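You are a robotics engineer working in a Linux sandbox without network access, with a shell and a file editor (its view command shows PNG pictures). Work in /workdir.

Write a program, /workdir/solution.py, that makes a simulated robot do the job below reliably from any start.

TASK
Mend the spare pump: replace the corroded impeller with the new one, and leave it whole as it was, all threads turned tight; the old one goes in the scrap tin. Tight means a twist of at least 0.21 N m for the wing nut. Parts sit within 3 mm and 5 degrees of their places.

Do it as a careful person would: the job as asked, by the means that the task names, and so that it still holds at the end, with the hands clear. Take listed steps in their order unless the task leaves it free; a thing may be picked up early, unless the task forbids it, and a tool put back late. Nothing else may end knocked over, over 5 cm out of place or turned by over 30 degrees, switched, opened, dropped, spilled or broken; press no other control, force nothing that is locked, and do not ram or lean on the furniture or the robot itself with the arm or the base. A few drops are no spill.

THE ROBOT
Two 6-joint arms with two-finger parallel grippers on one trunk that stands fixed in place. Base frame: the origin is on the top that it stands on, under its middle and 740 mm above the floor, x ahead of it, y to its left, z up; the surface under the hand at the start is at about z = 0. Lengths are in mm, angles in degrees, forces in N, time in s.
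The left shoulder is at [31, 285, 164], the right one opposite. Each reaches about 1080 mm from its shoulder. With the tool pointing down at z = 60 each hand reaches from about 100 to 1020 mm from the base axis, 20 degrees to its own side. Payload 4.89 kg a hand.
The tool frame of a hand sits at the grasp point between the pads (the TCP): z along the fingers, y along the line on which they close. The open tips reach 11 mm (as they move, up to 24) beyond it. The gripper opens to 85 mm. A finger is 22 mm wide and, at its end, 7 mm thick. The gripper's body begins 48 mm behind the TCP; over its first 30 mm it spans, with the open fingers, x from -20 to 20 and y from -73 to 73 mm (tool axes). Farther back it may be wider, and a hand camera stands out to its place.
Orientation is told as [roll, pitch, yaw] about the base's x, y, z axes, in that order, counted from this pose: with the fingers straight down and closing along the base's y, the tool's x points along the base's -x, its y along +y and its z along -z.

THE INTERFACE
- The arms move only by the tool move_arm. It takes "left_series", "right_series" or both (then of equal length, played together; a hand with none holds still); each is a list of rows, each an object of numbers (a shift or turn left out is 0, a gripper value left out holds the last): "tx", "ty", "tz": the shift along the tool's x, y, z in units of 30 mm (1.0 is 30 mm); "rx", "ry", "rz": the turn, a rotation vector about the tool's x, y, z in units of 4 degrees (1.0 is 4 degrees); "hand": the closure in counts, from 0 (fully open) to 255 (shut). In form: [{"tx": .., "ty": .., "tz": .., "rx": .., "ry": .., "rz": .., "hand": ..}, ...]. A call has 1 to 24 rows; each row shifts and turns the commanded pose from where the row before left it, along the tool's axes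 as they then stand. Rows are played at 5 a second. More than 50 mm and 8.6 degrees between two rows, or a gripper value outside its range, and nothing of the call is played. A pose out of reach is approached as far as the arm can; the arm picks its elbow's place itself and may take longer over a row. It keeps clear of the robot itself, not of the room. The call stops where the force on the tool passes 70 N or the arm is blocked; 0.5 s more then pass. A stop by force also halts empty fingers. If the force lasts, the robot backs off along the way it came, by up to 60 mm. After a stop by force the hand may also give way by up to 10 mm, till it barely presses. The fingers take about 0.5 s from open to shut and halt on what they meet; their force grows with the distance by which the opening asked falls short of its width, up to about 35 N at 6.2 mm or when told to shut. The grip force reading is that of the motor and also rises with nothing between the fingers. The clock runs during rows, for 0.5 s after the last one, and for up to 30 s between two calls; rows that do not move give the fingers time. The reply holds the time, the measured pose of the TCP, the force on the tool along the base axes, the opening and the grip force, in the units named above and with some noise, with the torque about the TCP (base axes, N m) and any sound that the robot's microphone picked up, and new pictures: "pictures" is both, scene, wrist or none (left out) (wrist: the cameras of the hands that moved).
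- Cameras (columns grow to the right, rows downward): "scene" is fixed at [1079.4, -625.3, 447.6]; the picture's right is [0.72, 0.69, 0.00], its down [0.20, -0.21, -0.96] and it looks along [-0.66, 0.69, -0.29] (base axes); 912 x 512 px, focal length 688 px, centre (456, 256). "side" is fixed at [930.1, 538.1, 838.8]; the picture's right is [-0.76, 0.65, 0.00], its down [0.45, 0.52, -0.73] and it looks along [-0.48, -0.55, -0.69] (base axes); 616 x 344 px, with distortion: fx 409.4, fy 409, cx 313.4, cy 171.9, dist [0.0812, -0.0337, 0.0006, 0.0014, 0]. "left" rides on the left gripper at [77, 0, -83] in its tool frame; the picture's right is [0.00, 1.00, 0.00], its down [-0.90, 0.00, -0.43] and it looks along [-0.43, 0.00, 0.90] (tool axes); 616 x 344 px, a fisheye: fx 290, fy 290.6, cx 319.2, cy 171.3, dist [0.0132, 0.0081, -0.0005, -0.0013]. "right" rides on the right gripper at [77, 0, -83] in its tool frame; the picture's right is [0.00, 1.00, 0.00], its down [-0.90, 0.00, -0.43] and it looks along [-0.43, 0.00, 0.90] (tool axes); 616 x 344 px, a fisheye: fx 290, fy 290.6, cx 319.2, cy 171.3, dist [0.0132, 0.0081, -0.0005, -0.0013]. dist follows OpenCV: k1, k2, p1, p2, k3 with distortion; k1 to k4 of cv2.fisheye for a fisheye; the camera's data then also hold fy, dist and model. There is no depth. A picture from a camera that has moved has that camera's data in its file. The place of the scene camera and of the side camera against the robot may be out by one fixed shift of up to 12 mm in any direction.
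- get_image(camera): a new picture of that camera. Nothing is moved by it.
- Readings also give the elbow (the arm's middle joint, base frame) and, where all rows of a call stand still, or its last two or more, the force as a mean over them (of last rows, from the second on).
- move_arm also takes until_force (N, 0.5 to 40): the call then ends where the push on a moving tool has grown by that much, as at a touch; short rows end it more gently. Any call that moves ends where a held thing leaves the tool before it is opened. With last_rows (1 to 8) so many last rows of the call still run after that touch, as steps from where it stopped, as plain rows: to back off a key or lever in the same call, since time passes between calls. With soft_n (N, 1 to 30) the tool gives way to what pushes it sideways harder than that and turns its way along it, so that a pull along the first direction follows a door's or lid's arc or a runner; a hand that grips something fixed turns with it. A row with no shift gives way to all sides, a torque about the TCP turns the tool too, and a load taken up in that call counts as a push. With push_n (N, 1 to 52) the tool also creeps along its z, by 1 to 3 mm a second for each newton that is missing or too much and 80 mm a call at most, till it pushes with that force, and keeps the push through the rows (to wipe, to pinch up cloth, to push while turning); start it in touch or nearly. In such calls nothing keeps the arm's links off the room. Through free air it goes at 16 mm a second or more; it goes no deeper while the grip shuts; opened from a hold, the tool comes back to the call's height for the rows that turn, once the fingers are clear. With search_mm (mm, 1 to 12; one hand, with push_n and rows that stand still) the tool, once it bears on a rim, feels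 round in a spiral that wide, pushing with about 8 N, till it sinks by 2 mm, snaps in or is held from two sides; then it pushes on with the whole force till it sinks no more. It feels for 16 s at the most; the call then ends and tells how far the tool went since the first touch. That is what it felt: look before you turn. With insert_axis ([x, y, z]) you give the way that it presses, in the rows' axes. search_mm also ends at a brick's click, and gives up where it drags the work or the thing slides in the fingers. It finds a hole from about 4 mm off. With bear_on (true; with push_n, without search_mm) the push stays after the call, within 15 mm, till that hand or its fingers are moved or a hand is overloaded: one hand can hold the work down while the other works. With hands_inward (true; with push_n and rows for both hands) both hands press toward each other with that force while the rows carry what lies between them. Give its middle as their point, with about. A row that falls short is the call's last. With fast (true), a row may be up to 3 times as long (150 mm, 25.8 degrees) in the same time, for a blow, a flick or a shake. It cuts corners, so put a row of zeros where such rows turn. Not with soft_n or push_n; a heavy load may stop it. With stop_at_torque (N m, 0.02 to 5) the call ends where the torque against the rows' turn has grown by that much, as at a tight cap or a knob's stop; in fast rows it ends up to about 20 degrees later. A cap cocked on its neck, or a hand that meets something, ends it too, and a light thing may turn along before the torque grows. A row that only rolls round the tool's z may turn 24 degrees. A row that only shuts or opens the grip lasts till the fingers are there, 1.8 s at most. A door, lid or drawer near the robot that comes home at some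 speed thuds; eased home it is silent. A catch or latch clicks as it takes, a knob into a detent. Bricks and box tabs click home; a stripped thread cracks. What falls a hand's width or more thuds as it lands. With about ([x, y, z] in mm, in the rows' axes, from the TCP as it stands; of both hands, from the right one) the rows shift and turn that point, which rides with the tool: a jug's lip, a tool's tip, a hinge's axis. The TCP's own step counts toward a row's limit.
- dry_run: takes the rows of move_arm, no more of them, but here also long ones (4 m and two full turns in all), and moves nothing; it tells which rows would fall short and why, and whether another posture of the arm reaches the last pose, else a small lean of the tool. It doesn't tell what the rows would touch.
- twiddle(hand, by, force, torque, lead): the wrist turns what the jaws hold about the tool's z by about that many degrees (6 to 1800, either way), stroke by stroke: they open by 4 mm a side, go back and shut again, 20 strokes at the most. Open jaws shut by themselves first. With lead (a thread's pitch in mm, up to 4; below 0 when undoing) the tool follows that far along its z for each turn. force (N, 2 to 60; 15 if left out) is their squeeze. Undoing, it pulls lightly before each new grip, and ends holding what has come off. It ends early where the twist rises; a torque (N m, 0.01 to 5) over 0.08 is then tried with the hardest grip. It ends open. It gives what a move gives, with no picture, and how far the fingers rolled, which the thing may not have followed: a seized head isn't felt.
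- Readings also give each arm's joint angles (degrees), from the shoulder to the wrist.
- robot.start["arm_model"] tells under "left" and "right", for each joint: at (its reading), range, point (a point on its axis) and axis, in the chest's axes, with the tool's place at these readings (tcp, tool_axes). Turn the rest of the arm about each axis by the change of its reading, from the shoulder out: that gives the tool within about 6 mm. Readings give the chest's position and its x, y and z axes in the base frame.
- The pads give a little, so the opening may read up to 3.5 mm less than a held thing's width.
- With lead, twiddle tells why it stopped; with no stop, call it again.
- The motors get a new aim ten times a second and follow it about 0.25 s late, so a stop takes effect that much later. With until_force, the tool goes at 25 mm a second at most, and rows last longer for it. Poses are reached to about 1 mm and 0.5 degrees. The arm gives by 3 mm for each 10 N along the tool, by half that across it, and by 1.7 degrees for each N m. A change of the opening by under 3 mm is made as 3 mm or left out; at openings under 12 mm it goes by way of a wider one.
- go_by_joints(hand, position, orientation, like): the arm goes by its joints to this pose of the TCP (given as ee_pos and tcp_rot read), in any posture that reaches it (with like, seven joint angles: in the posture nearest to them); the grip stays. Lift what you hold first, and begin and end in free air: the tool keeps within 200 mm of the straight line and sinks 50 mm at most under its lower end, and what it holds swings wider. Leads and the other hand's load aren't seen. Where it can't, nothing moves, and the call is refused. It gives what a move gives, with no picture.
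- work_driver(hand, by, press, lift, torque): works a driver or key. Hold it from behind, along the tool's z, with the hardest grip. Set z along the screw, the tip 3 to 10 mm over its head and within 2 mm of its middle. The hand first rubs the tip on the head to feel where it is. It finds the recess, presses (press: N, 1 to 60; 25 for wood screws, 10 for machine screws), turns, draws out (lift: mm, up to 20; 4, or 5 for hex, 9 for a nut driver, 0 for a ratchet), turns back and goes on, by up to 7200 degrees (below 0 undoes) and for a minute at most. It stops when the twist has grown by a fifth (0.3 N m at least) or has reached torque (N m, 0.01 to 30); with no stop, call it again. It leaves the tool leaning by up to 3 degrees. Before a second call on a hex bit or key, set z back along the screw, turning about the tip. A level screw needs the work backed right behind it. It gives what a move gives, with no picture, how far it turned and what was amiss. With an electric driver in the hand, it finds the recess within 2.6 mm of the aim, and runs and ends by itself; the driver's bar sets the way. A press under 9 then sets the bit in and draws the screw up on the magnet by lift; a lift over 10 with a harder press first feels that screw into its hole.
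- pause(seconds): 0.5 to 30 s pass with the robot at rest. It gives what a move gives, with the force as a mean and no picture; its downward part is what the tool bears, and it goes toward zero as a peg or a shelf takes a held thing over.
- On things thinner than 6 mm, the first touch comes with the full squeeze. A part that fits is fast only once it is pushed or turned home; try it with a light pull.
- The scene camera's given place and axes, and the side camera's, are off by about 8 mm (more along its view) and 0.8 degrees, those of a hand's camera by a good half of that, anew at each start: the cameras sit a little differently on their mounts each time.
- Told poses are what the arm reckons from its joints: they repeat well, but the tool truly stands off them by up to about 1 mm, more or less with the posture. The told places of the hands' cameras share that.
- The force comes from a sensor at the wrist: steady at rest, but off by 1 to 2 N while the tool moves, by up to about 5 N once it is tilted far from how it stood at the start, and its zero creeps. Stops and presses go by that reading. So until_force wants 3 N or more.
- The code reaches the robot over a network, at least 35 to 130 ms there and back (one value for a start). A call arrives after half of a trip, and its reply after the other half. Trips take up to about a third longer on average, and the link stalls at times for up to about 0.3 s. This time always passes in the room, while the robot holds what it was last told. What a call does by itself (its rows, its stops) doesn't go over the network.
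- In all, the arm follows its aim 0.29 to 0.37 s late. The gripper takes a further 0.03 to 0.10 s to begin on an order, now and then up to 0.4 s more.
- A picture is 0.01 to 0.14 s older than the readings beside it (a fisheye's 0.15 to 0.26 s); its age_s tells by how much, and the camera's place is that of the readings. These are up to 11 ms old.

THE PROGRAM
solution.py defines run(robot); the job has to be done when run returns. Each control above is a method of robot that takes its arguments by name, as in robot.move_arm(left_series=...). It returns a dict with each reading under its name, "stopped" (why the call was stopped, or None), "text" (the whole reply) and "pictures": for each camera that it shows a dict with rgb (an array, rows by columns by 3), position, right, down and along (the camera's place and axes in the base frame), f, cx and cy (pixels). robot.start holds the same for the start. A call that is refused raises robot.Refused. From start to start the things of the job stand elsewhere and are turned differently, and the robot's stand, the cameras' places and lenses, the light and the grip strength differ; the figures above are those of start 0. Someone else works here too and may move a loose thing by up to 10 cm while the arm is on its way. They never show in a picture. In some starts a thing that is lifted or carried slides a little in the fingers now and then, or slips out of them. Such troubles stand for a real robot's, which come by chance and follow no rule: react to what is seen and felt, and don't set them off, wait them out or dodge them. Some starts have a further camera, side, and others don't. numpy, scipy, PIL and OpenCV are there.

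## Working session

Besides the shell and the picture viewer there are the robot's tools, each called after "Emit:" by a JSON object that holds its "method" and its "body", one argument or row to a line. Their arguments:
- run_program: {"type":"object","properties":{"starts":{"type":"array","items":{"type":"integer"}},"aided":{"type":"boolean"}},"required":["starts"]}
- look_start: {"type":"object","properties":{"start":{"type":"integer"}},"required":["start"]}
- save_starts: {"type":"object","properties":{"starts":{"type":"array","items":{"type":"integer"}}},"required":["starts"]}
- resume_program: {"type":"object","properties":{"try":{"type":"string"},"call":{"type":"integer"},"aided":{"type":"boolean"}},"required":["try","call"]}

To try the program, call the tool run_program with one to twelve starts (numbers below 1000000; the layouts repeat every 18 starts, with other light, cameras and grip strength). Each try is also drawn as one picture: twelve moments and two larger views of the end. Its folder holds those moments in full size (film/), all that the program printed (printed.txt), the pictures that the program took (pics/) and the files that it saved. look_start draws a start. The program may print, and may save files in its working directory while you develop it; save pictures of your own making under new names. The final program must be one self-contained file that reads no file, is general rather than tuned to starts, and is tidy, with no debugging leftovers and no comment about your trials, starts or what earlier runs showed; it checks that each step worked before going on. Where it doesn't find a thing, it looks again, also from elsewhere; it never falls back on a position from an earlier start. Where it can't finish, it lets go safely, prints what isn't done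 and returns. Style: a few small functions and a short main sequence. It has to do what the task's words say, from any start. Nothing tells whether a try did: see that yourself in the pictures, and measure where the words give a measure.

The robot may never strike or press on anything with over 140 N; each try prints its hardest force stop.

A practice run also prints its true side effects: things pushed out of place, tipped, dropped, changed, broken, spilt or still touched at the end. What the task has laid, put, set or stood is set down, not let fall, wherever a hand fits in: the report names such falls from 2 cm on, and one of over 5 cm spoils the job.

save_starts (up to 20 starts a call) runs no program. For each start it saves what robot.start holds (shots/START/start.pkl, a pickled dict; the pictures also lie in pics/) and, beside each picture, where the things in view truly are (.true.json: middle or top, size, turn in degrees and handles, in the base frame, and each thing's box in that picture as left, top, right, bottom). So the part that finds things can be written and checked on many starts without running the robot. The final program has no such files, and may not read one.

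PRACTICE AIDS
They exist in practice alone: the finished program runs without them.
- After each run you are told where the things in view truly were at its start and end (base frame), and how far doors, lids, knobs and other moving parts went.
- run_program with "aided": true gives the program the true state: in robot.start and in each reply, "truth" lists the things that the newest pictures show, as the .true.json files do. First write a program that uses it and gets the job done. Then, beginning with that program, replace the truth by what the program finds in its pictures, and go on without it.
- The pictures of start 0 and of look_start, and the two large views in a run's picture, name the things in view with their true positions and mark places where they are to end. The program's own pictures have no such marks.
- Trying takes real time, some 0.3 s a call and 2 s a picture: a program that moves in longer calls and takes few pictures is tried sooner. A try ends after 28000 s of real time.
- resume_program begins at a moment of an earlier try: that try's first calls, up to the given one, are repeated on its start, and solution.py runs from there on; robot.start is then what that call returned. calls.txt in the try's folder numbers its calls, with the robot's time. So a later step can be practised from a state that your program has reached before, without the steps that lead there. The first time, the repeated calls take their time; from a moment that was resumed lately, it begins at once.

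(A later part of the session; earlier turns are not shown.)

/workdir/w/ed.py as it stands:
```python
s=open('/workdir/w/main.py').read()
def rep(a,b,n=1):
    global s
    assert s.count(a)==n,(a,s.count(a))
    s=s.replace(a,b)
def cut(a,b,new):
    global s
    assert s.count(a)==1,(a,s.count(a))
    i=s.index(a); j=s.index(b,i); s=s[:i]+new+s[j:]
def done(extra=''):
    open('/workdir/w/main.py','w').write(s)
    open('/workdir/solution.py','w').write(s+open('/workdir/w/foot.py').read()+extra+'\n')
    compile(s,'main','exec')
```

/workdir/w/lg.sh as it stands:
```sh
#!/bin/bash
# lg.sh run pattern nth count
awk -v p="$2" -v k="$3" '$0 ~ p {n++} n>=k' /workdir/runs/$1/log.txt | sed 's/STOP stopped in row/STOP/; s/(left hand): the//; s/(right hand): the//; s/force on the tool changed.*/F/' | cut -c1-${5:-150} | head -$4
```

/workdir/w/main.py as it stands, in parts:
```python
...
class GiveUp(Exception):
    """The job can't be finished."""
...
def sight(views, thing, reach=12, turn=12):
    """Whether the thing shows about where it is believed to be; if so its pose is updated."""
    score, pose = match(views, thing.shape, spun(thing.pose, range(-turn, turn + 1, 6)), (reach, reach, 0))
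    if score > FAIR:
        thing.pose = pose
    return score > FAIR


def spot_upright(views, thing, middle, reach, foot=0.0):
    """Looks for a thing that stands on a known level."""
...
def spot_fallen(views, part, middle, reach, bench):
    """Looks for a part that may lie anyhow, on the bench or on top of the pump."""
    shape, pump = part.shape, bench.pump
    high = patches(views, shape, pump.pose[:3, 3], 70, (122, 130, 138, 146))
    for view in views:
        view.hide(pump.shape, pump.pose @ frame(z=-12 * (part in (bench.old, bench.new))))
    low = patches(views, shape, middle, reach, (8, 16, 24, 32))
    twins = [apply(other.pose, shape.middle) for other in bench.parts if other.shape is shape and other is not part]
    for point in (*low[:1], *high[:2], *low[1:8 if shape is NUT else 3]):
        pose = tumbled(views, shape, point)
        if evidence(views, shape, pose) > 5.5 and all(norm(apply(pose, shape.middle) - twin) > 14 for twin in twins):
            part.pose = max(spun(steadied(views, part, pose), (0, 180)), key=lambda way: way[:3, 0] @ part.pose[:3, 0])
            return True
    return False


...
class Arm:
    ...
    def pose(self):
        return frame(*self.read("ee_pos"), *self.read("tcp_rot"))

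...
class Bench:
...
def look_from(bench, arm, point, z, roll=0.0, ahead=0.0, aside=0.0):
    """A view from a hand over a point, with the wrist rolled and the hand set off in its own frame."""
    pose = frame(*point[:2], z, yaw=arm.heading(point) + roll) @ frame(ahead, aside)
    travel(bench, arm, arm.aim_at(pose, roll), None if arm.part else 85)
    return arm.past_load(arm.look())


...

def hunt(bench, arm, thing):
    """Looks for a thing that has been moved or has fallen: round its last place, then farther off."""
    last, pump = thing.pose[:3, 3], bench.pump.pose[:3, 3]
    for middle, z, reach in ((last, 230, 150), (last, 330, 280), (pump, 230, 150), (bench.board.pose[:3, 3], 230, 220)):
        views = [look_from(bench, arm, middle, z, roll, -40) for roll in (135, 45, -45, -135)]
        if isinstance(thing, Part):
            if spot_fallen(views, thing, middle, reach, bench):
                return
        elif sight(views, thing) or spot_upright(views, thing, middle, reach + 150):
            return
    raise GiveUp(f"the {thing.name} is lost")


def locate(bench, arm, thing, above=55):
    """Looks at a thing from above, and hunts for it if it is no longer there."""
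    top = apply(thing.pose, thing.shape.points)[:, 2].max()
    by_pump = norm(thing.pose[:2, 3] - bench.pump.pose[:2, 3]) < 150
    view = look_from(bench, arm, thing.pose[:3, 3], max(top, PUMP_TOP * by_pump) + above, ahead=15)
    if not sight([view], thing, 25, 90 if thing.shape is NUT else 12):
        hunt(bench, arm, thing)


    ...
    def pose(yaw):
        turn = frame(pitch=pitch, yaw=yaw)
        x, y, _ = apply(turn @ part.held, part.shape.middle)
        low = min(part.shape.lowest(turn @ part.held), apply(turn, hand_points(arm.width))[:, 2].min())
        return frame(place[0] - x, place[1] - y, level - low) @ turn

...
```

```bash
cd /workdir/w && python3 - <<'E'
from ed import *
cut("def hunt(","def locate(",'''def hunt(bench, arm, thing):
    """Looks for a thing that has been moved or has fallen: round its last place, round the pump, then farther off."""
    last, pump, board = (each.pose[:3, 3] for each in (thing, bench.pump, bench.board))
    views = []
    for middle, z, reach, turn in ((last, 230, 150, 0), (pump, 230, 150, 30), (last, 330, 280, 0), (board, 230, 220, 30)):
        views = views[-4:] + [look_from(bench, arm, middle, z, roll + turn, -40) for roll in (135, 45, -45, -135)]
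        if isinstance(thing, Part):
            if spot_fallen(views, thing, middle, reach, bench):
                return
        elif sight(views, thing) or spot_upright(views, thing, middle, reach + 150):
            return
    raise GiveUp(f"the {thing.name} is lost")


''')
rep("pose) > 5.5 and","pose) > 5 and")
done('_DROP.update(nut=0.4, cover=0.5, retainer=0.5, impeller=0.6, edge=1, most=1)')
E
```

```text
(no output)
```

Emit:
{"method": "run_program", "body": {
  "starts": [0,4,5,7,8,9],
  "aided": true
}}

```text
start 0: the program ran to its end; ended at 1262 s after 610 calls; force stops 0; side effects: none; picture: runs/025_start0/film.png
truly, at the start (base frame, mm): pump motor middle [492.0, 8.0, 71.0], turned 50.0 degrees; new impeller middle [387.0, 359.0, 19.0], turned 80.0 degrees; pump cover middle [493.0, 7.0, 138.0], turned 50.0 degrees; wing nut middle [531.0, 53.0, 139.0], turned 50.0 degrees; wing nut middle [454.0, -38.0, 139.0], turned 50.0 degrees; spare scrap top [437.0, -239.0, 4.0], turned 106.0 degrees; pump board middle [461.0, 365.0, 5.0], turned 91.0 degrees; scrap tin middle [437.0, -239.0, 16.0], turned 106.0 degrees
truly, at the end (base frame, mm): pump motor middle [493.0, 7.0, 71.0], turned 49.0 degrees; new impeller middle [493.0, 7.0, 122.0], turned 36.0 degrees; pump cover middle [493.0, 8.0, 138.0], turned 49.0 degrees; wing nut middle [532.0, 53.0, 139.0], turned -156.0 degrees; wing nut middle [454.0, -38.0, 139.0], turned -160.0 degrees; corroded impeller middle [436.0, -241.0, 14.0], turned 19.0 degrees; spare scrap top [437.0, -239.0, 4.0], turned 106.0 degrees
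Again: the wing nut slipped out.
Again: the jaws did not close on the wing nut.
Again: the jaws did not close on the wing nut.
Again: the shaft retainer slipped out.
The pump is mended.

start 4: the program ran to its end; ended at 916 s after 458 calls; force stops 0; side effects: none; picture: runs/025_start4/film.png
truly, at the start (base frame, mm): pump motor middle [511.0, -32.0, 71.0], turned 57.0 degrees; new impeller middle [509.0, 189.0, 19.0], turned 40.0 degrees; pump cover middle [511.0, -32.0, 138.0], turned 57.0 degrees; wing nut middle [544.0, 19.0, 139.0], turned 57.0 degrees; wing nut middle [478.0, -82.0, 139.0], turned 57.0 degrees; spare scrap top [564.0, -277.0, 4.0], turned 108.0 degrees; pump board middle [522.0, 269.0, 5.0], turned 83.0 degrees; scrap tin middle [564.0, -277.0, 16.0], turned 108.0 degrees
truly, at the end (base frame, mm): pump motor middle [510.0, -31.0, 71.0], turned 57.0 degrees; new impeller middle [511.0, -31.0, 122.0], turned 17.0 degrees; pump cover middle [511.0, -31.0, 138.0], turned 58.0 degrees; wing nut middle [543.0, 19.0, 139.0], turned -156.0 degrees; wing nut middle [478.0, -82.0, 139.0], turned -160.0 degrees; corroded impeller middle [565.0, -278.0, 14.0], turned -21.0 degrees; spare scrap top [564.0, -277.0, 4.0], turned 108.0 degrees
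Again: the wing nut slipped out.
Again: the corroded impeller slipped out.
The pump is mended.

start 5: the program ran to its end; ended at 716 s after 316 calls; force stops 0; side effects: none; picture: runs/025_start5/film.png
truly, at the start (base frame, mm): pump motor middle [415.0, 23.0, 71.0], turned 79.0 degrees; new impeller middle [411.0, 276.0, 19.0], turned 137.0 degrees; pump cover middle [415.0, 23.0, 138.0], turned 79.0 degrees; wing nut middle [427.0, 82.0, 139.0], turned 79.0 degrees; wing nut middle [403.0, -36.0, 139.0], turned 79.0 degrees; spare scrap top [484.0, -213.0, 4.0], turned 83.0 degrees; scrap tin middle [484.0, -213.0, 16.0], turned 83.0 degrees; pump board middle [464.0, 320.0, 5.0], turned 94.0 degrees
truly, at the end (base frame, mm): pump motor middle [414.0, 24.0, 71.0], turned 78.0 degrees; new impeller middle [411.0, 276.0, 19.0], turned 137.0 degrees; pump cover middle [515.0, 234.0, 25.0], turned 78.0 degrees; shaft retainer middle [410.0, 367.0, 17.0], turned -138.0 degrees; wing nut middle [353.0, 202.0, 20.0], turned -108.0 degrees; wing nut middle [413.0, 207.0, 20.0], turned -104.0 degrees; corroded impeller middle [414.0, 24.0, 122.0], turned 78.0 degrees; spare scrap top [484.0, -213.0, 4.0], turned 83.0 degrees
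Again: the shaft retainer slipped out.
Stopped: the shaft retainer is lost. Not done: open pump, scrap old impeller, fit new impeller, close pump.

start 7: the program ran to its end; ended at 1625 s after 811 calls; force stops 0; side effects: none; picture: runs/025_start7/film.png
truly, at the start (base frame, mm): pump motor middle [481.0, -18.0, 71.0], turned 81.0 degrees; new impeller middle [406.0, 312.0, 19.0], turned -159.0 degrees; pump cover middle [481.0, -18.0, 138.0], turned 81.0 degrees; wing nut middle [490.0, 41.0, 139.0], turned 81.0 degrees; wing nut middle [471.0, -78.0, 139.0], turned 81.0 degrees; spare scrap top [459.0, -238.0, 4.0], turned 76.0 degrees; scrap tin middle [459.0, -238.0, 16.0], turned 76.0 degrees; spare pump leaflet middle [207.0, -5.0, 133.0], turned 86.0 degrees
truly, at the end (base frame, mm): pump motor middle [480.0, -18.0, 71.0], turned 81.0 degrees; new impeller middle [480.0, -18.0, 122.0], turned 169.0 degrees; pump cover middle [480.0, -18.0, 138.0], turned 80.0 degrees; wing nut middle [490.0, 41.0, 139.0], turned 24.0 degrees; wing nut middle [471.0, -77.0, 139.0], turned -165.0 degrees; corroded impeller middle [456.0, -243.0, 14.0], turned 164.0 degrees; spare scrap top [457.0, -244.0, 4.0], turned 78.0 degrees
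Again: the shaft retainer slipped out.
Again: the jaws did not close on the shaft retainer.
Again: the corroded impeller slipped out.
Again: the fingers met something over the corroded impeller.
Again: the fingers met something over the corroded impeller.
Again: the new impeller slipped out.
Again: the new impeller slid in the fingers.
Again: the cover slipped out.
The pump is mended.

start 8: the program ran to its end; ended at 395 s after 211 calls; force stops 0; side effects: spare cover is still touched; picture: runs/025_start8/film.png
truly, at the start (base frame, mm): pump motor middle [503.0, -26.0, 71.0], turned 70.0 degrees; new impeller middle [573.0, 179.0, 19.0], turned -64.0 degrees; pump cover middle [503.0, -26.0, 138.0], turned 70.0 degrees; wing nut middle [524.0, 30.0, 139.0], turned 70.0 degrees; wing nut middle [482.0, -82.0, 139.0], turned 70.0 degrees; spare scrap top [564.0, -235.0, 4.0], turned 95.0 degrees; scrap tin middle [564.0, -235.0, 16.0], turned 95.0 degrees; pump board middle [540.0, 305.0, 5.0], turned 85.0 degrees; spare pump leaflet middle [214.0, -81.0, 133.0], turned 79.0 degrees
truly, at the end (base frame, mm): pump motor middle [503.0, -26.0, 71.0], turned 70.0 degrees; new impeller middle [576.0, 182.0, 19.0], turned -65.0 degrees; pump cover middle [708.0, 121.0, 152.0], turned 116.0 degrees; shaft retainer middle [503.0, -26.0, 140.0], turned 70.0 degrees; wing nut middle [412.0, 206.0, 20.0], turned -110.0 degrees; wing nut middle [417.0, 265.0, 20.0], turned -108.0 degrees; corroded impeller middle [504.0, -26.0, 122.0], turned 70.0 degrees; spare scrap top [564.0, -235.0, 4.0], turned 95.0 degrees; pump board middle [540.0, 305.0, 5.0], turned 85.0 degrees; scrap tin middle [564.0, -235.0, 16.0], turned 95.0 degrees
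Again: the cover slipped out.
Stopped: there is no room to set the cover down. Not done: open pump, scrap old impeller, fit new impeller, close pump.
The left hand may not be clear: the left arm can't get to [592. 313. 132.].

start 9: the program ran to its end; ended at 336 s after 147 calls; force stops 0; side effects: none; picture: runs/025_start9/film.png
truly, at the start (base frame, mm): pump motor middle [467.0, -22.0, 71.0], turned 129.0 degrees; new impeller middle [424.0, 207.0, 19.0], turned 12.0 degrees; pump cover middle [468.0, -22.0, 138.0], turned 129.0 degrees; wing nut middle [430.0, 25.0, 139.0], turned 129.0 degrees; wing nut middle [505.0, -69.0, 139.0], turned 129.0 degrees; spare scrap top [505.0, -282.0, 4.0], turned 108.0 degrees; spare pump leaflet middle [227.0, 14.0, 133.0], turned 92.0 degrees; pump board middle [522.0, 258.0, 5.0], turned 88.0 degrees; scrap tin middle [505.0, -282.0, 16.0], turned 108.0 degrees
truly, at the end (base frame, mm): pump motor middle [467.0, -22.0, 71.0], turned 129.0 degrees; new impeller middle [424.0, 207.0, 19.0], turned 12.0 degrees; pump cover middle [467.0, -22.0, 138.0], turned 129.0 degrees; wing nut middle [469.0, 160.0, 20.0], turned -38.0 degrees; wing nut middle [469.0, 45.0, 19.0], turned -46.0 degrees; spare scrap top [505.0, -282.0, 4.0], turned 108.0 degrees
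Again: the wing nut slipped out.
Stopped: the wing nut lies where the hand can't take it. Not done: open pump, scrap old impeller, fit new impeller, close pump.
```

```bash
cd /workdir/w; python3 hs.py '025_*' | cut -c1-200; ./lg.sh 025_start5 '>> stand_up' 1 60 190
```

```text
025_start0 20 4 wing nut last 451 -19 169 | true ('440 52 19', -141.0, 0) | got 443 51 12 y74 t171 | pump 494 8
025_start0 25 4 wing nut last 467 304 23 | true ('464 304 17', 37.0, 123) | got 466 304 18 y-142 t111 | pump 494 8
025_start0 30 4 wing nut last 479 295 14 | true ('458 293 17', 96.0, 123) | got 460 293 18 y-91 t110 | pump 494 8
025_start0 35 4 wing nut last 480 296 13 | true ('462 299 17', 89.0, 90) | got 463 299 18 y-66 t88 | pump 494 8
025_start0 40 4 wing nut last 474 297 17 | true ('468 281 17', 141.0, 90) | got 469 281 18 y-14 t88 | pump 494 8
025_start0 45 4 wing nut last 476 289 17 | true ('484 291 20', -168.0, 0) | got 485 291 20 y13 t0 | pump 494 8
025_start0 58 12 shaft retainer last 494 7 170 | true ('243 265 8', -160.0, 87) | got 243 266 9 y-17 t97 | pump 493 7
025_start0 71 4 shaft retainer last 474 425 15 | true ('477 426 17', 18.0, 0) | got 478 426 16 y-51 t0 | pump 493 7
025_start4 20 4 wing nut last 473 -60 170 | true ('456 9 19', -114.0, 0) | got 455 10 20 y67 t0 | pump 511 -31
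025_start4 25 4 wing nut last 442 274 10 | true ('445 272 20', -129.0, 0) | got 444 272 20 y51 t0 | pump 511 -31
025_start4 42 4 corroded impeller last 511 -32 170 | true ('516 -44 144', 44.0, 51) | got 516 -44 144 y22 t51 | pump 511 -32
025_start4 50 4 new impeller last 508 190 9 | true ('589 172 19', 45.0, 0) | got 588 173 19 y98 t0 | pump 511 -32
025_start5 28 4 shaft retainer last 415 24 169 | true ('407 42 126', 1.0, 96) | got 407 42 127 y18 t88 | pump 414 24
025_start5 33 4 shaft retainer last 403 387 13 | true ('403 388 17', 38.0, 180) | got 403 388 16 y163 t179 | pump 414 24
025_start5 38 4 shaft retainer last 396 393 23 | true ('410 365 17', -54.0, 180) | got 410 365 16 y133 t178 | pump 414 24
025_start5 43 16 shaft retainer last 396 393 23 | true ('410 367 17', -138.0, 180) | got 399 386 24 y173 t80 | pump 414 24
025_start7 28 4 shaft retainer last 480 -19 170 | true ('390 47 8', 70.0, 180) | got 389 47 8 y96 t177 | pump 480 -18
025_start7 33 4 shaft retainer last 500 344 22 | true ('524 329 17', -5.0, 180) | got 524 328 16 y161 t179 | pump 480 -18
025_start7 38 4 shaft retainer last 524 329 24 | true ('601 317 17', -5.0, 180) | got 602 316 17 y-99 t177 | pump 480 -18
025_start7 43 4 shaft retainer last 500 344 23 | true ('524 332 17', -44.0, 180) | got 524 332 16 y-163 t179 | pump 480 -18
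025_start7 48 4 shaft retainer last 501 345 23 | true ('501 333 17', -110.0, 87) | got 501 333 18 y-95 t94 | pump 480 -18
025_start7 53 4 shaft retainer last 510 341 17 | true ('512 342 17', -94.0, 180) | got 512 341 16 y59 t180 | pump 480 -18
025_start7 58 4 shaft retainer last 501 345 23 | true ('520 328 17', -144.0, 180) | got 520 328 16 y-63 t179 | pump 480 -18
025_start7 63 4 shaft retainer last 502 345 22 | true ('523 329 17', -176.0, 180) | got 524 328 16 y117 t179 | pump 480 -18
025_start7 68 4 shaft retainer last 501 345 23 | true ('503 341 17', 52.0, 87) | got 503 340 18 y-111 t87 | pump 480 -18
025_start7 73 4 shaft retainer last 510 341 16 | true ('513 339 17', -152.0, 0) | got 514 339 16 y145 t0 | pump 480 -18
025_start7 82 4 corroded impeller last 481 -18 170 | true ('436 -137 28', -124.0, 38) | got 435 -137 28 y157 t37 | pump 481 -18
025_start7 87 4 corroded impeller last 434 -142 20 | true ('436 -137 28', -124.0, 37) | got 435 -137 28 y175 t36 | pump 481 -18
025_start7 92 4 corroded impeller last 434 -142 19 | true ('435 -137 28', -124.0, 36) | got 435 -137 27 y-170 t35 | pump 481 -18
025_start7 101 4 new impeller last 457 85 170 | true ('472 14 137', 168.0, 22) | got 473 14 138 y12 t21 | pump 481 -18
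025_start7 112 4 new impeller last 413 330 9 | true ('412 331 19', -156.0, 0) | got 413 330 19 y47 t0 | pump 481 -18
025_start7 125 4 cover last 489 125 170 | true ('517 223 25', -9.0, 0) | got 517 222 25 y-9 t0 | pump 480 -18
025_start8 24 4 cover last 504 -26 170 | true ('636 133 16', 159.0, 180) | got 636 135 17 y149 t178 | pump 503 -25
025_start9 20 4 wing nut last 493 -26 170 | true ('469 45 19', -46.0, 0) | got 469 46 16 y133 t0 | pump 468 -21
>> stand_up left shaft retainer
>> lower left
dry every row is in reach
#195 403s l 24 p 413.9 390.7 70.8 r 0.2 60.0 17.3 F -0.9 -0.3 -1.1 T 0.01 w 16.8 
#196 406s l 13 p 413.5 390.6 32.0 r 0.2 60.0 17.3 F -1.5 -0.2 0.4 T 0.02 w 16.8 STOP 13  F
#197 407s l 1 p 413.4 390.6 32.0 r 0.2 60.0 17.3 F -1.1 -0.5 -1.2 T -0.03 w 36.3 
#198 408s l 1 p 439.9 398.3 47.9 r 0.2 60.0 17.3 F -1.3 -0.5 -1.7 T -0.01 w 36.3 
>> hunt left shaft retainer
#199 414s l 24 p 439.4 375.4 229.4 r 14.1 -3.1 119.4 F -0.8 0.2 -0.5 T 0.01 w 36.3 
#200 416s l 8 p 438.9 369.2 229.6 r 0.1 0.2 152.3 F -0.7 -0.4 -0.4 T 0.0 w 85.0 
#202 LOOK 33 439.0 369.2 229.5 motor 414 24 71 y78 t0 | impeller 411 276 19 y137 t0 | cover 515 234 25 y78 t0 | retainer 403 388 17 y38 t180 | nut 353 203 20 y-108 t0 | nut 413 207 20 y-104 
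#203 421s l 15 p 384.5 351.7 229.5 r 0.3 0.1 62.2 F -0.4 -0.2 -0.1 T 0.0 w 85.0 
#205 LOOK 34 384.6 351.8 229.5 motor 414 24 71 y78 t0 | impeller 411 276 19 y137 t0 | cover 515 234 25 y78 t0 | retainer 403 388 17 y38 t180 | nut 353 203 20 y-108 t0 | nut 413 207 20 y-104 
#206 426s l 15 p 367.7 406.0 229.9 r -0.1 0.0 -28.0 F -0.7 -0.3 -0.4 T -0.02 w 85.0 
#208 LOOK 35 367.7 406.0 229.8 motor 414 24 71 y78 t0 | impeller 411 276 19 y137 t0 | cover 515 234 25 y78 t0 | retainer 403 388 17 y38 t180 | nut 353 203 20 y-108 t0 | nut 413 207 20 y-104 
#209 431s l 15 p 422.0 423.0 230.0 r 0.0 -0.1 -117.6 F -1.2 -0.4 -0.5 T -0.01 w 85.0 
#211 LOOK 36 422.0 423.0 230.0 motor 414 24 71 y78 t0 | impeller 411 276 19 y137 t0 | cover 515 234 25 y78 t0 | retainer 403 388 17 y38 t180 | nut 353 203 20 y-108 t0 | nut 413 207 20 y-104 
   tumbled 403 388 8 -> [403.3 387.8 23.3 y-17.1 t179.4] q 0.93 e 7.1 4s
   hunted [403.3 387.8 23.5 y162.9 t179.4]
>> pick left shaft retainer
dry every row is in reach
#213 443s l 24 p 443.6 397.1 230.5 r -6.9 57.0 2.0 F -1.5 0.0 -1.0 T 0.04 w 85.0 
#214 446s l 7 p 444.2 396.5 49.9 r 1.5 59.8 12.0 F -1.5 -0.5 -1.2 T -0.04 w 33.1 
#216 LOOK 37 444.3 396.5 50.1 retainer 403 388 17 y38 t180
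   match RETAINER [37] q 0.97 [403.7 387.3 23.5 y162.2 t179.4] 0.1s
#217 448s l 1 p 437.4 393.5 45.9 r 1.5 59.6 11.5 F -0.5 -0.3 -1.2 T -0.04 w 33.1 
#218 450s l 5 p 417.2 390.1 33.5 r 1.4 59.6 11.5 F -0.9 -0.5 -0.4 T -0.05 w 33.1 
#219 451s l 1 p 417.2 390.1 33.5 r 1.5 60.1 11.6 F -1.0 -0.5 -0.3 T -0.08 w 16.8 
#220 452s l 4 p 427.9 392.1 40.0 r 1.5 60.1 11.6 F -1.2 -0.3 -1.3 T -0.03 w 16.8 
#221 454s l 3 p 448.1 394.9 51.5 r 1.5 60.1 11.6 F -1.2 0.0 -1.4 T 0.02 w 16.8 
   held [1.8 0.0 -17.0 y-0.3 t119.8]
>> stand_up left shaft retainer
>> lower left
dry left hand would fall short: row 12, 13, 14, 15, 16, 17, 18, 19, 20, 21, 22, 23, 24 (row 12: the arm would meet the robot's body; short by 9.0 mm and 1
dry left hand would fall short: row 13, 14, 15, 16, 17, 18, 19, 20, 21, 22, 23, 24 (row 13: the arm would meet the robot's body; short by 24.0 mm and 1.0 
dry left hand would fall short: row 19, 20, 21, 22, 23, 24 (row 19: the arm would meet the robot's body; short by 6.0 mm and 0.0 degrees; no clear posture
dry every row is in reach
#226 460s l 24 p 390.9 403.9 203.2 r -0.2 -39.7 -64.4 F 0.0 -1.1 -1.6 T 0.07 w 16.4 
#227 461s l 4 p 390.8 403.4 72.8 r 0.0 -40.1 -64.3 F -0.2 -1.2 -0.7 T 0.1 w 16.4 
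#228 464s l 13 p 391.0 404.5 34.7 r 0.0 -40.1 -64.3 F 0.6 -1.2 -0.2 T 0.06 w 16.4 STOP 12  F
#229 465s l 1 p 391.0 404.5 34.7 r 0.0 -40.1 -64.3 F 0.0 -1.3 -0.8 T 0.09 w 36.3 
#230 466s l 1 p 381.5 422.1 59.1 r 0.1 -40.1 -64.3 F 0.2 -1.5 -1.6 T 0.06 w 36.3 
>> hunt left shaft retainer
#231 472s l 24 p 410.9 395.9 230.1 r -14.0 9.8 59.9 F -0.8 -0.3 -1.2 T 0.05 w 36.3 
#232 476s l 16 p 432.0 376.5 230.0 r 0.0 0.0 153.7 F -1.1 0.1 -0.4 T 0.0 w 85.0 
#234 LOOK 38 432.0 376.5 230.0 motor 414 24 71 y78 t0 | impeller 411 276 19 y137 t0 | cover 515 234 25 y78 t0 | retainer 410 365 17 y-54 t180 | nut 353 202 20 y-108 t0 | nut 413 207 20 y-104
#235 481s l 15 p 378.7 358.2 229.8 r -0.1 -0.1 63.7 F -0.4 -0.4 0.0 T -0.02 w 85.0 
#237 LOOK 39 378.7 358.2 229.8 motor 414 24 71 y78 t0 | impeller 411 276 19 y137 t0 | cover 515 234 25 y78 t0 | retainer 410 365 17 y-54 t180 | nut 353 202 20 y-108 t0 | nut 413 207 20 y-104
#238 486s l 15 p 360.3 411.2 230.3 r 0.2 0.0 -26.3 F -0.3 -0.6 -0.3 T -0.01 w 85.0 
#240 LOOK 40 360.4 411.2 230.2 motor 414 24 71 y78 t0 | impeller 411 276 19 y137 t0 | cover 515 234 25 y78 t0 | retainer 410 365 17 y-54 t180 | nut 353 202 20 y-108 t0 | nut 413 207 20 y-104
#241 491s l 15 p 414.1 429.4 230.2 r 0.1 0.1 -116.2 F -0.9 -0.2 0.2 T 0.01 w 85.0 
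#243 LOOK 41 414.1 429.3 230.3 impeller 411 276 19 y137 t0 | cover 515 234 25 y78 t0 | retainer 410 365 17 y-54 t180 | nut 353 202 20 y-108 t0 | nut 413 207 20 y-104 t0
   tumbled 411 365 8 -> [410.1 364.8 23.4 y-47.0 t178.5] q 0.84 e 5.9 3s
   hunted [410.1 364.8 23.6 y133.0 t178.5]
>> pick left shaft retainer
dry every row is in reach
#245 502s l 24 p 450.7 371.5 230.0 r -2.0 59.3 6.5 F -0.9 0.1 -0.7 T 0.03 w 85.0 
#246 504s l 6 p 450.4 371.7 50.5 r -2.0 59.5 6.5 F -0.8 -0.4 -0.8 T -0.06 w 33.1 
#248 LOOK 42 450.3 371.7 50.7 impeller 411 276 19 y137 t0 | retainer 410 365 17 y-54 t180
   match RETAINER [42] q 0.99 [410.5 364.4 23.6 y133.5 t178.5] 0.1s
```

```bash
cd /workdir/w && ./lg.sh 025_start8 'hunted' 1 60 190
```

```text
   hunted [635.9 134.4 32.5 y148.5 t178.3]
>> pick left cover
dry left hand would fall short: row 10, 11, 12, 13, 14, 15, 16, 17, 18, 19, 20, 21, 22, 23, 24 (row 10: joint 3 at its end (1 is at the shoulder); short b
dry left hand would fall short: row 10, 11, 12, 13, 14, 15, 16, 17, 18, 19, 20, 21, 22, 23, 24 (row 10: joint 3 at its end (1 is at the shoulder); short b
dry left hand would fall short: row 10, 11, 12, 13, 14, 15, 16, 17, 18, 19, 20, 21, 22, 23, 24 (row 10: joint 3 at its end (1 is at the shoulder); short b
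dry left hand would fall short: row 10, 11, 12, 13, 14, 15, 16, 17, 18, 19, 20, 21, 22, 23, 24 (row 10: joint 3 at its end (1 is at the shoulder); short b
dry left hand would fall short: row 10, 11, 12, 13, 14, 15, 16, 17, 18, 19, 20, 21, 22, 23, 24 (row 10: joint 3 at its end (1 is at the shoulder); short b
dry left hand would fall short: row 11, 12, 13, 14, 15, 16, 17, 18, 19, 20, 21, 22 (row 11: joint 3 at its end (1 is at the shoulder); short by 18.0 mm an
dry left hand would fall short: row 11, 12, 13, 14, 15, 16, 17, 18, 19, 20, 21, 22, 23 (row 11: joint 3 at its end (1 is at the shoulder); short by 21.0 m
dry left hand would fall short: row 11, 12, 13, 14, 15, 16, 17, 18, 19, 20, 21, 22 (row 11: joint 3 at its end (1 is at the shoulder); short by 17.0 mm an
dry left hand would fall short: row 11, 12, 13, 14, 15, 16, 17, 18, 19, 20, 21, 22, 23, 24 (row 11: joint 3 at its end (1 is at the shoulder); short by 23
dry left hand would fall short: row 11, 12, 13, 14, 15, 16, 17, 18, 19, 20, 21, 22 (row 11: joint 3 at its end (1 is at the shoulder); short by 17.0 mm an
dry every row is in reach
#176 376s l 24 p 715.5 103.2 230.2 r 2.3 29.3 -19.9 F 0.2 -0.2 -0.3 T -0.04 w 85.3 
#177 378s l 5 p 717.8 102.6 72.6 r 2.0 29.8 -20.1 F 0.7 0.6 -0.3 T 0.03 w 36.7 
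#179 LOOK 28 717.7 102.6 72.4 cover 636 133 16 y159 t180
   match COVER [28] q 0.98 [635.6 134.2 32.5 y148.5 t178.3] 0.1s
#180 381s l 1 p 712.4 104.2 64.2 r 2.0 29.7 -19.6 F 0.2 -0.2 -0.7 T -0.04 w 36.7 
#181 382s l 5 p 702.2 108.5 43.6 r 2.0 29.7 -19.6 F 0.0 0.1 -0.2 T -0.02 w 36.7 
#182 384s l 1 p 702.3 108.6 43.7 r 2.0 29.7 -19.6 F 0.1 0.7 0.1 T -0.03 w 20.8 
#183 385s l 4 p 707.3 106.2 53.5 r 2.0 29.6 -19.6 F 0.0 0.6 -2.2 T -0.01 w 20.8 
#184 387s l 3 p 718.1 101.5 74.2 r 2.1 30.1 -19.5 F -0.1 0.1 -2.4 T -0.04 w 20.8 
   held [-56.5 0.0 -45.1 y0.1 t150.1]
>> stand_up left cover
>> lower left
dry left hand would fall short: row 4, 5, 6, 17, 18, 19, 20, 21, 22, 23 (row 4: joint 3 at its end (1 is at the shoulder); short by 10.0 mm and 0.0 degree
dry left hand would fall short: row 4, 5, 6 (row 4: joint 3 at its end (1 is at the shoulder); short by 10.0 mm and 0.0 degrees; another posture of the ar
dry left hand would fall short: row 4, 5, 6 (row 4: joint 3 at its end (1 is at the shoulder); short by 10.0 mm and 0.0 degrees; another posture of the ar
dry left hand would fall short: row 4, 5, 6 (row 4: joint 3 at its end (1 is at the shoulder); short by 10.0 mm and 0.0 degrees; another posture of the ar
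dry left hand would fall short: row 4, 5, 6, 7 (row 4: joint 3 at its end (1 is at the shoulder); short by 10.0 mm and 0.0 degrees; another posture of the
dry left hand would fall short: row 4, 5, 6, 7 (row 4: joint 3 at its end (1 is at the shoulder); short by 10.0 mm and 0.0 degrees; another posture of the
dry left hand would fall short: row 4, 5, 6, 7 (row 4: joint 3 at its end (1 is at the shoulder); short by 10.0 mm and 0.0 degrees; another posture of the
dry left hand would fall short: row 4, 5, 6, 7 (row 4: joint 3 at its end (1 is at the shoulder); short by 10.0 mm and 0.0 degrees; another posture of the
dry left hand would fall short: row 4, 5, 6, 7 (row 4: joint 3 at its end (1 is at the shoulder); short by 10.0 mm and 0.0 degrees; another posture of the
dry left hand would fall short: row 4, 5, 6, 7, 8 (row 4: joint 3 at its end (1 is at the shoulder); short by 10.0 mm and 0.0 degrees; another posture of 
dry left hand would fall short: row 4, 5, 6, 7 (row 4: joint 3 at its end (1 is at the shoulder); short by 10.0 mm and 0.0 degrees; another posture of the
dry left hand would fall short: row 4, 5, 6, 7, 8 (row 4: joint 3 at its end (1 is at the shoulder); short by 10.0 mm and 0.0 degrees; another posture of 
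dry left hand would fall short: row 4, 5, 6, 7 (row 4: joint 3 at its end (1 is at the shoulder); short by 10.0 mm and 0.0 degrees; another posture of the
dry left hand would fall short: row 4, 5, 6, 18 (row 4: joint 3 at its end (1 is at the shoulder); short by 10.0 mm and 0.0 degrees; another posture of th
dry left hand would fall short: row 4, 5, 6, 7, 8, 9 (row 4: joint 3 at its end (1 is at the shoulder); short by 10.0 mm and 0.0 degrees; another posture 
dry left hand would fall short: row 4, 5, 6, 7 (row 4: joint 3 at its end (1 is at the shoulder); short by 10.0 mm and 0.0 degrees; another posture of the
dry left hand would fall short: row 4, 5, 6, 7, 8, 9 (row 4: joint 3 at its end (1 is at the shoulder); short by 10.0 mm and 0.0 degrees; another posture 
dry left hand would fall short: row 4, 5, 6, 7, 8 (row 4: joint 3 at its end (1 is at the shoulder); short by 10.0 mm and 0.0 degrees; another posture of 
dry left hand would fall short: row 4, 5, 6, 7 (row 4: joint 3 at its end (1 is at the shoulder); short by 10.0 mm and 0.0 degrees; another posture of the
dry left hand would fall short: row 4, 5, 6 (row 4: joint 3 at its end (1 is at the shoulder); short by 10.0 mm and 0.0 degrees; another posture of the ar
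dry left hand would fall short: row 4, 5, 6, 7 (row 4: joint 3 at its end (1 is at the shoulder); short by 10.0 mm and 0.0 degrees; another posture of the
dry left hand would fall short: row 4, 5, 6 (row 4: joint 3 at its end (1 is at the shoulder); short by 10.0 mm and 0.0 degrees; another posture of the ar
<< lower GiveUp: there is no room to set the cover down
<< stand_up GiveUp: there is no room to set the cover down
<< move GiveUp: there is no room to set the cover down
#207 390s r 2 p 330.3 -267.2 580.1 r -0.1 0.2 3.8 F 0.2 -0.7 0.2 T -0.01 w 85.3 
>> lower left
#208 392s l 18 p 717.4 101.6 222.6 r 2.0 29.6 -19.6 F 0.2 -0.1 -3.3 T -0.05 w 20.5 
#210 394s l 15 p 716.5 102.1 227.3 r 2.0 29.4 -19.5 F 0.4 0.8 -3.2 T 0.0 w 20.5 
<< lower GiveUp: the left arm can't get to [592. 313. 132.]
maxrss 296 cpu 36.04423146
```

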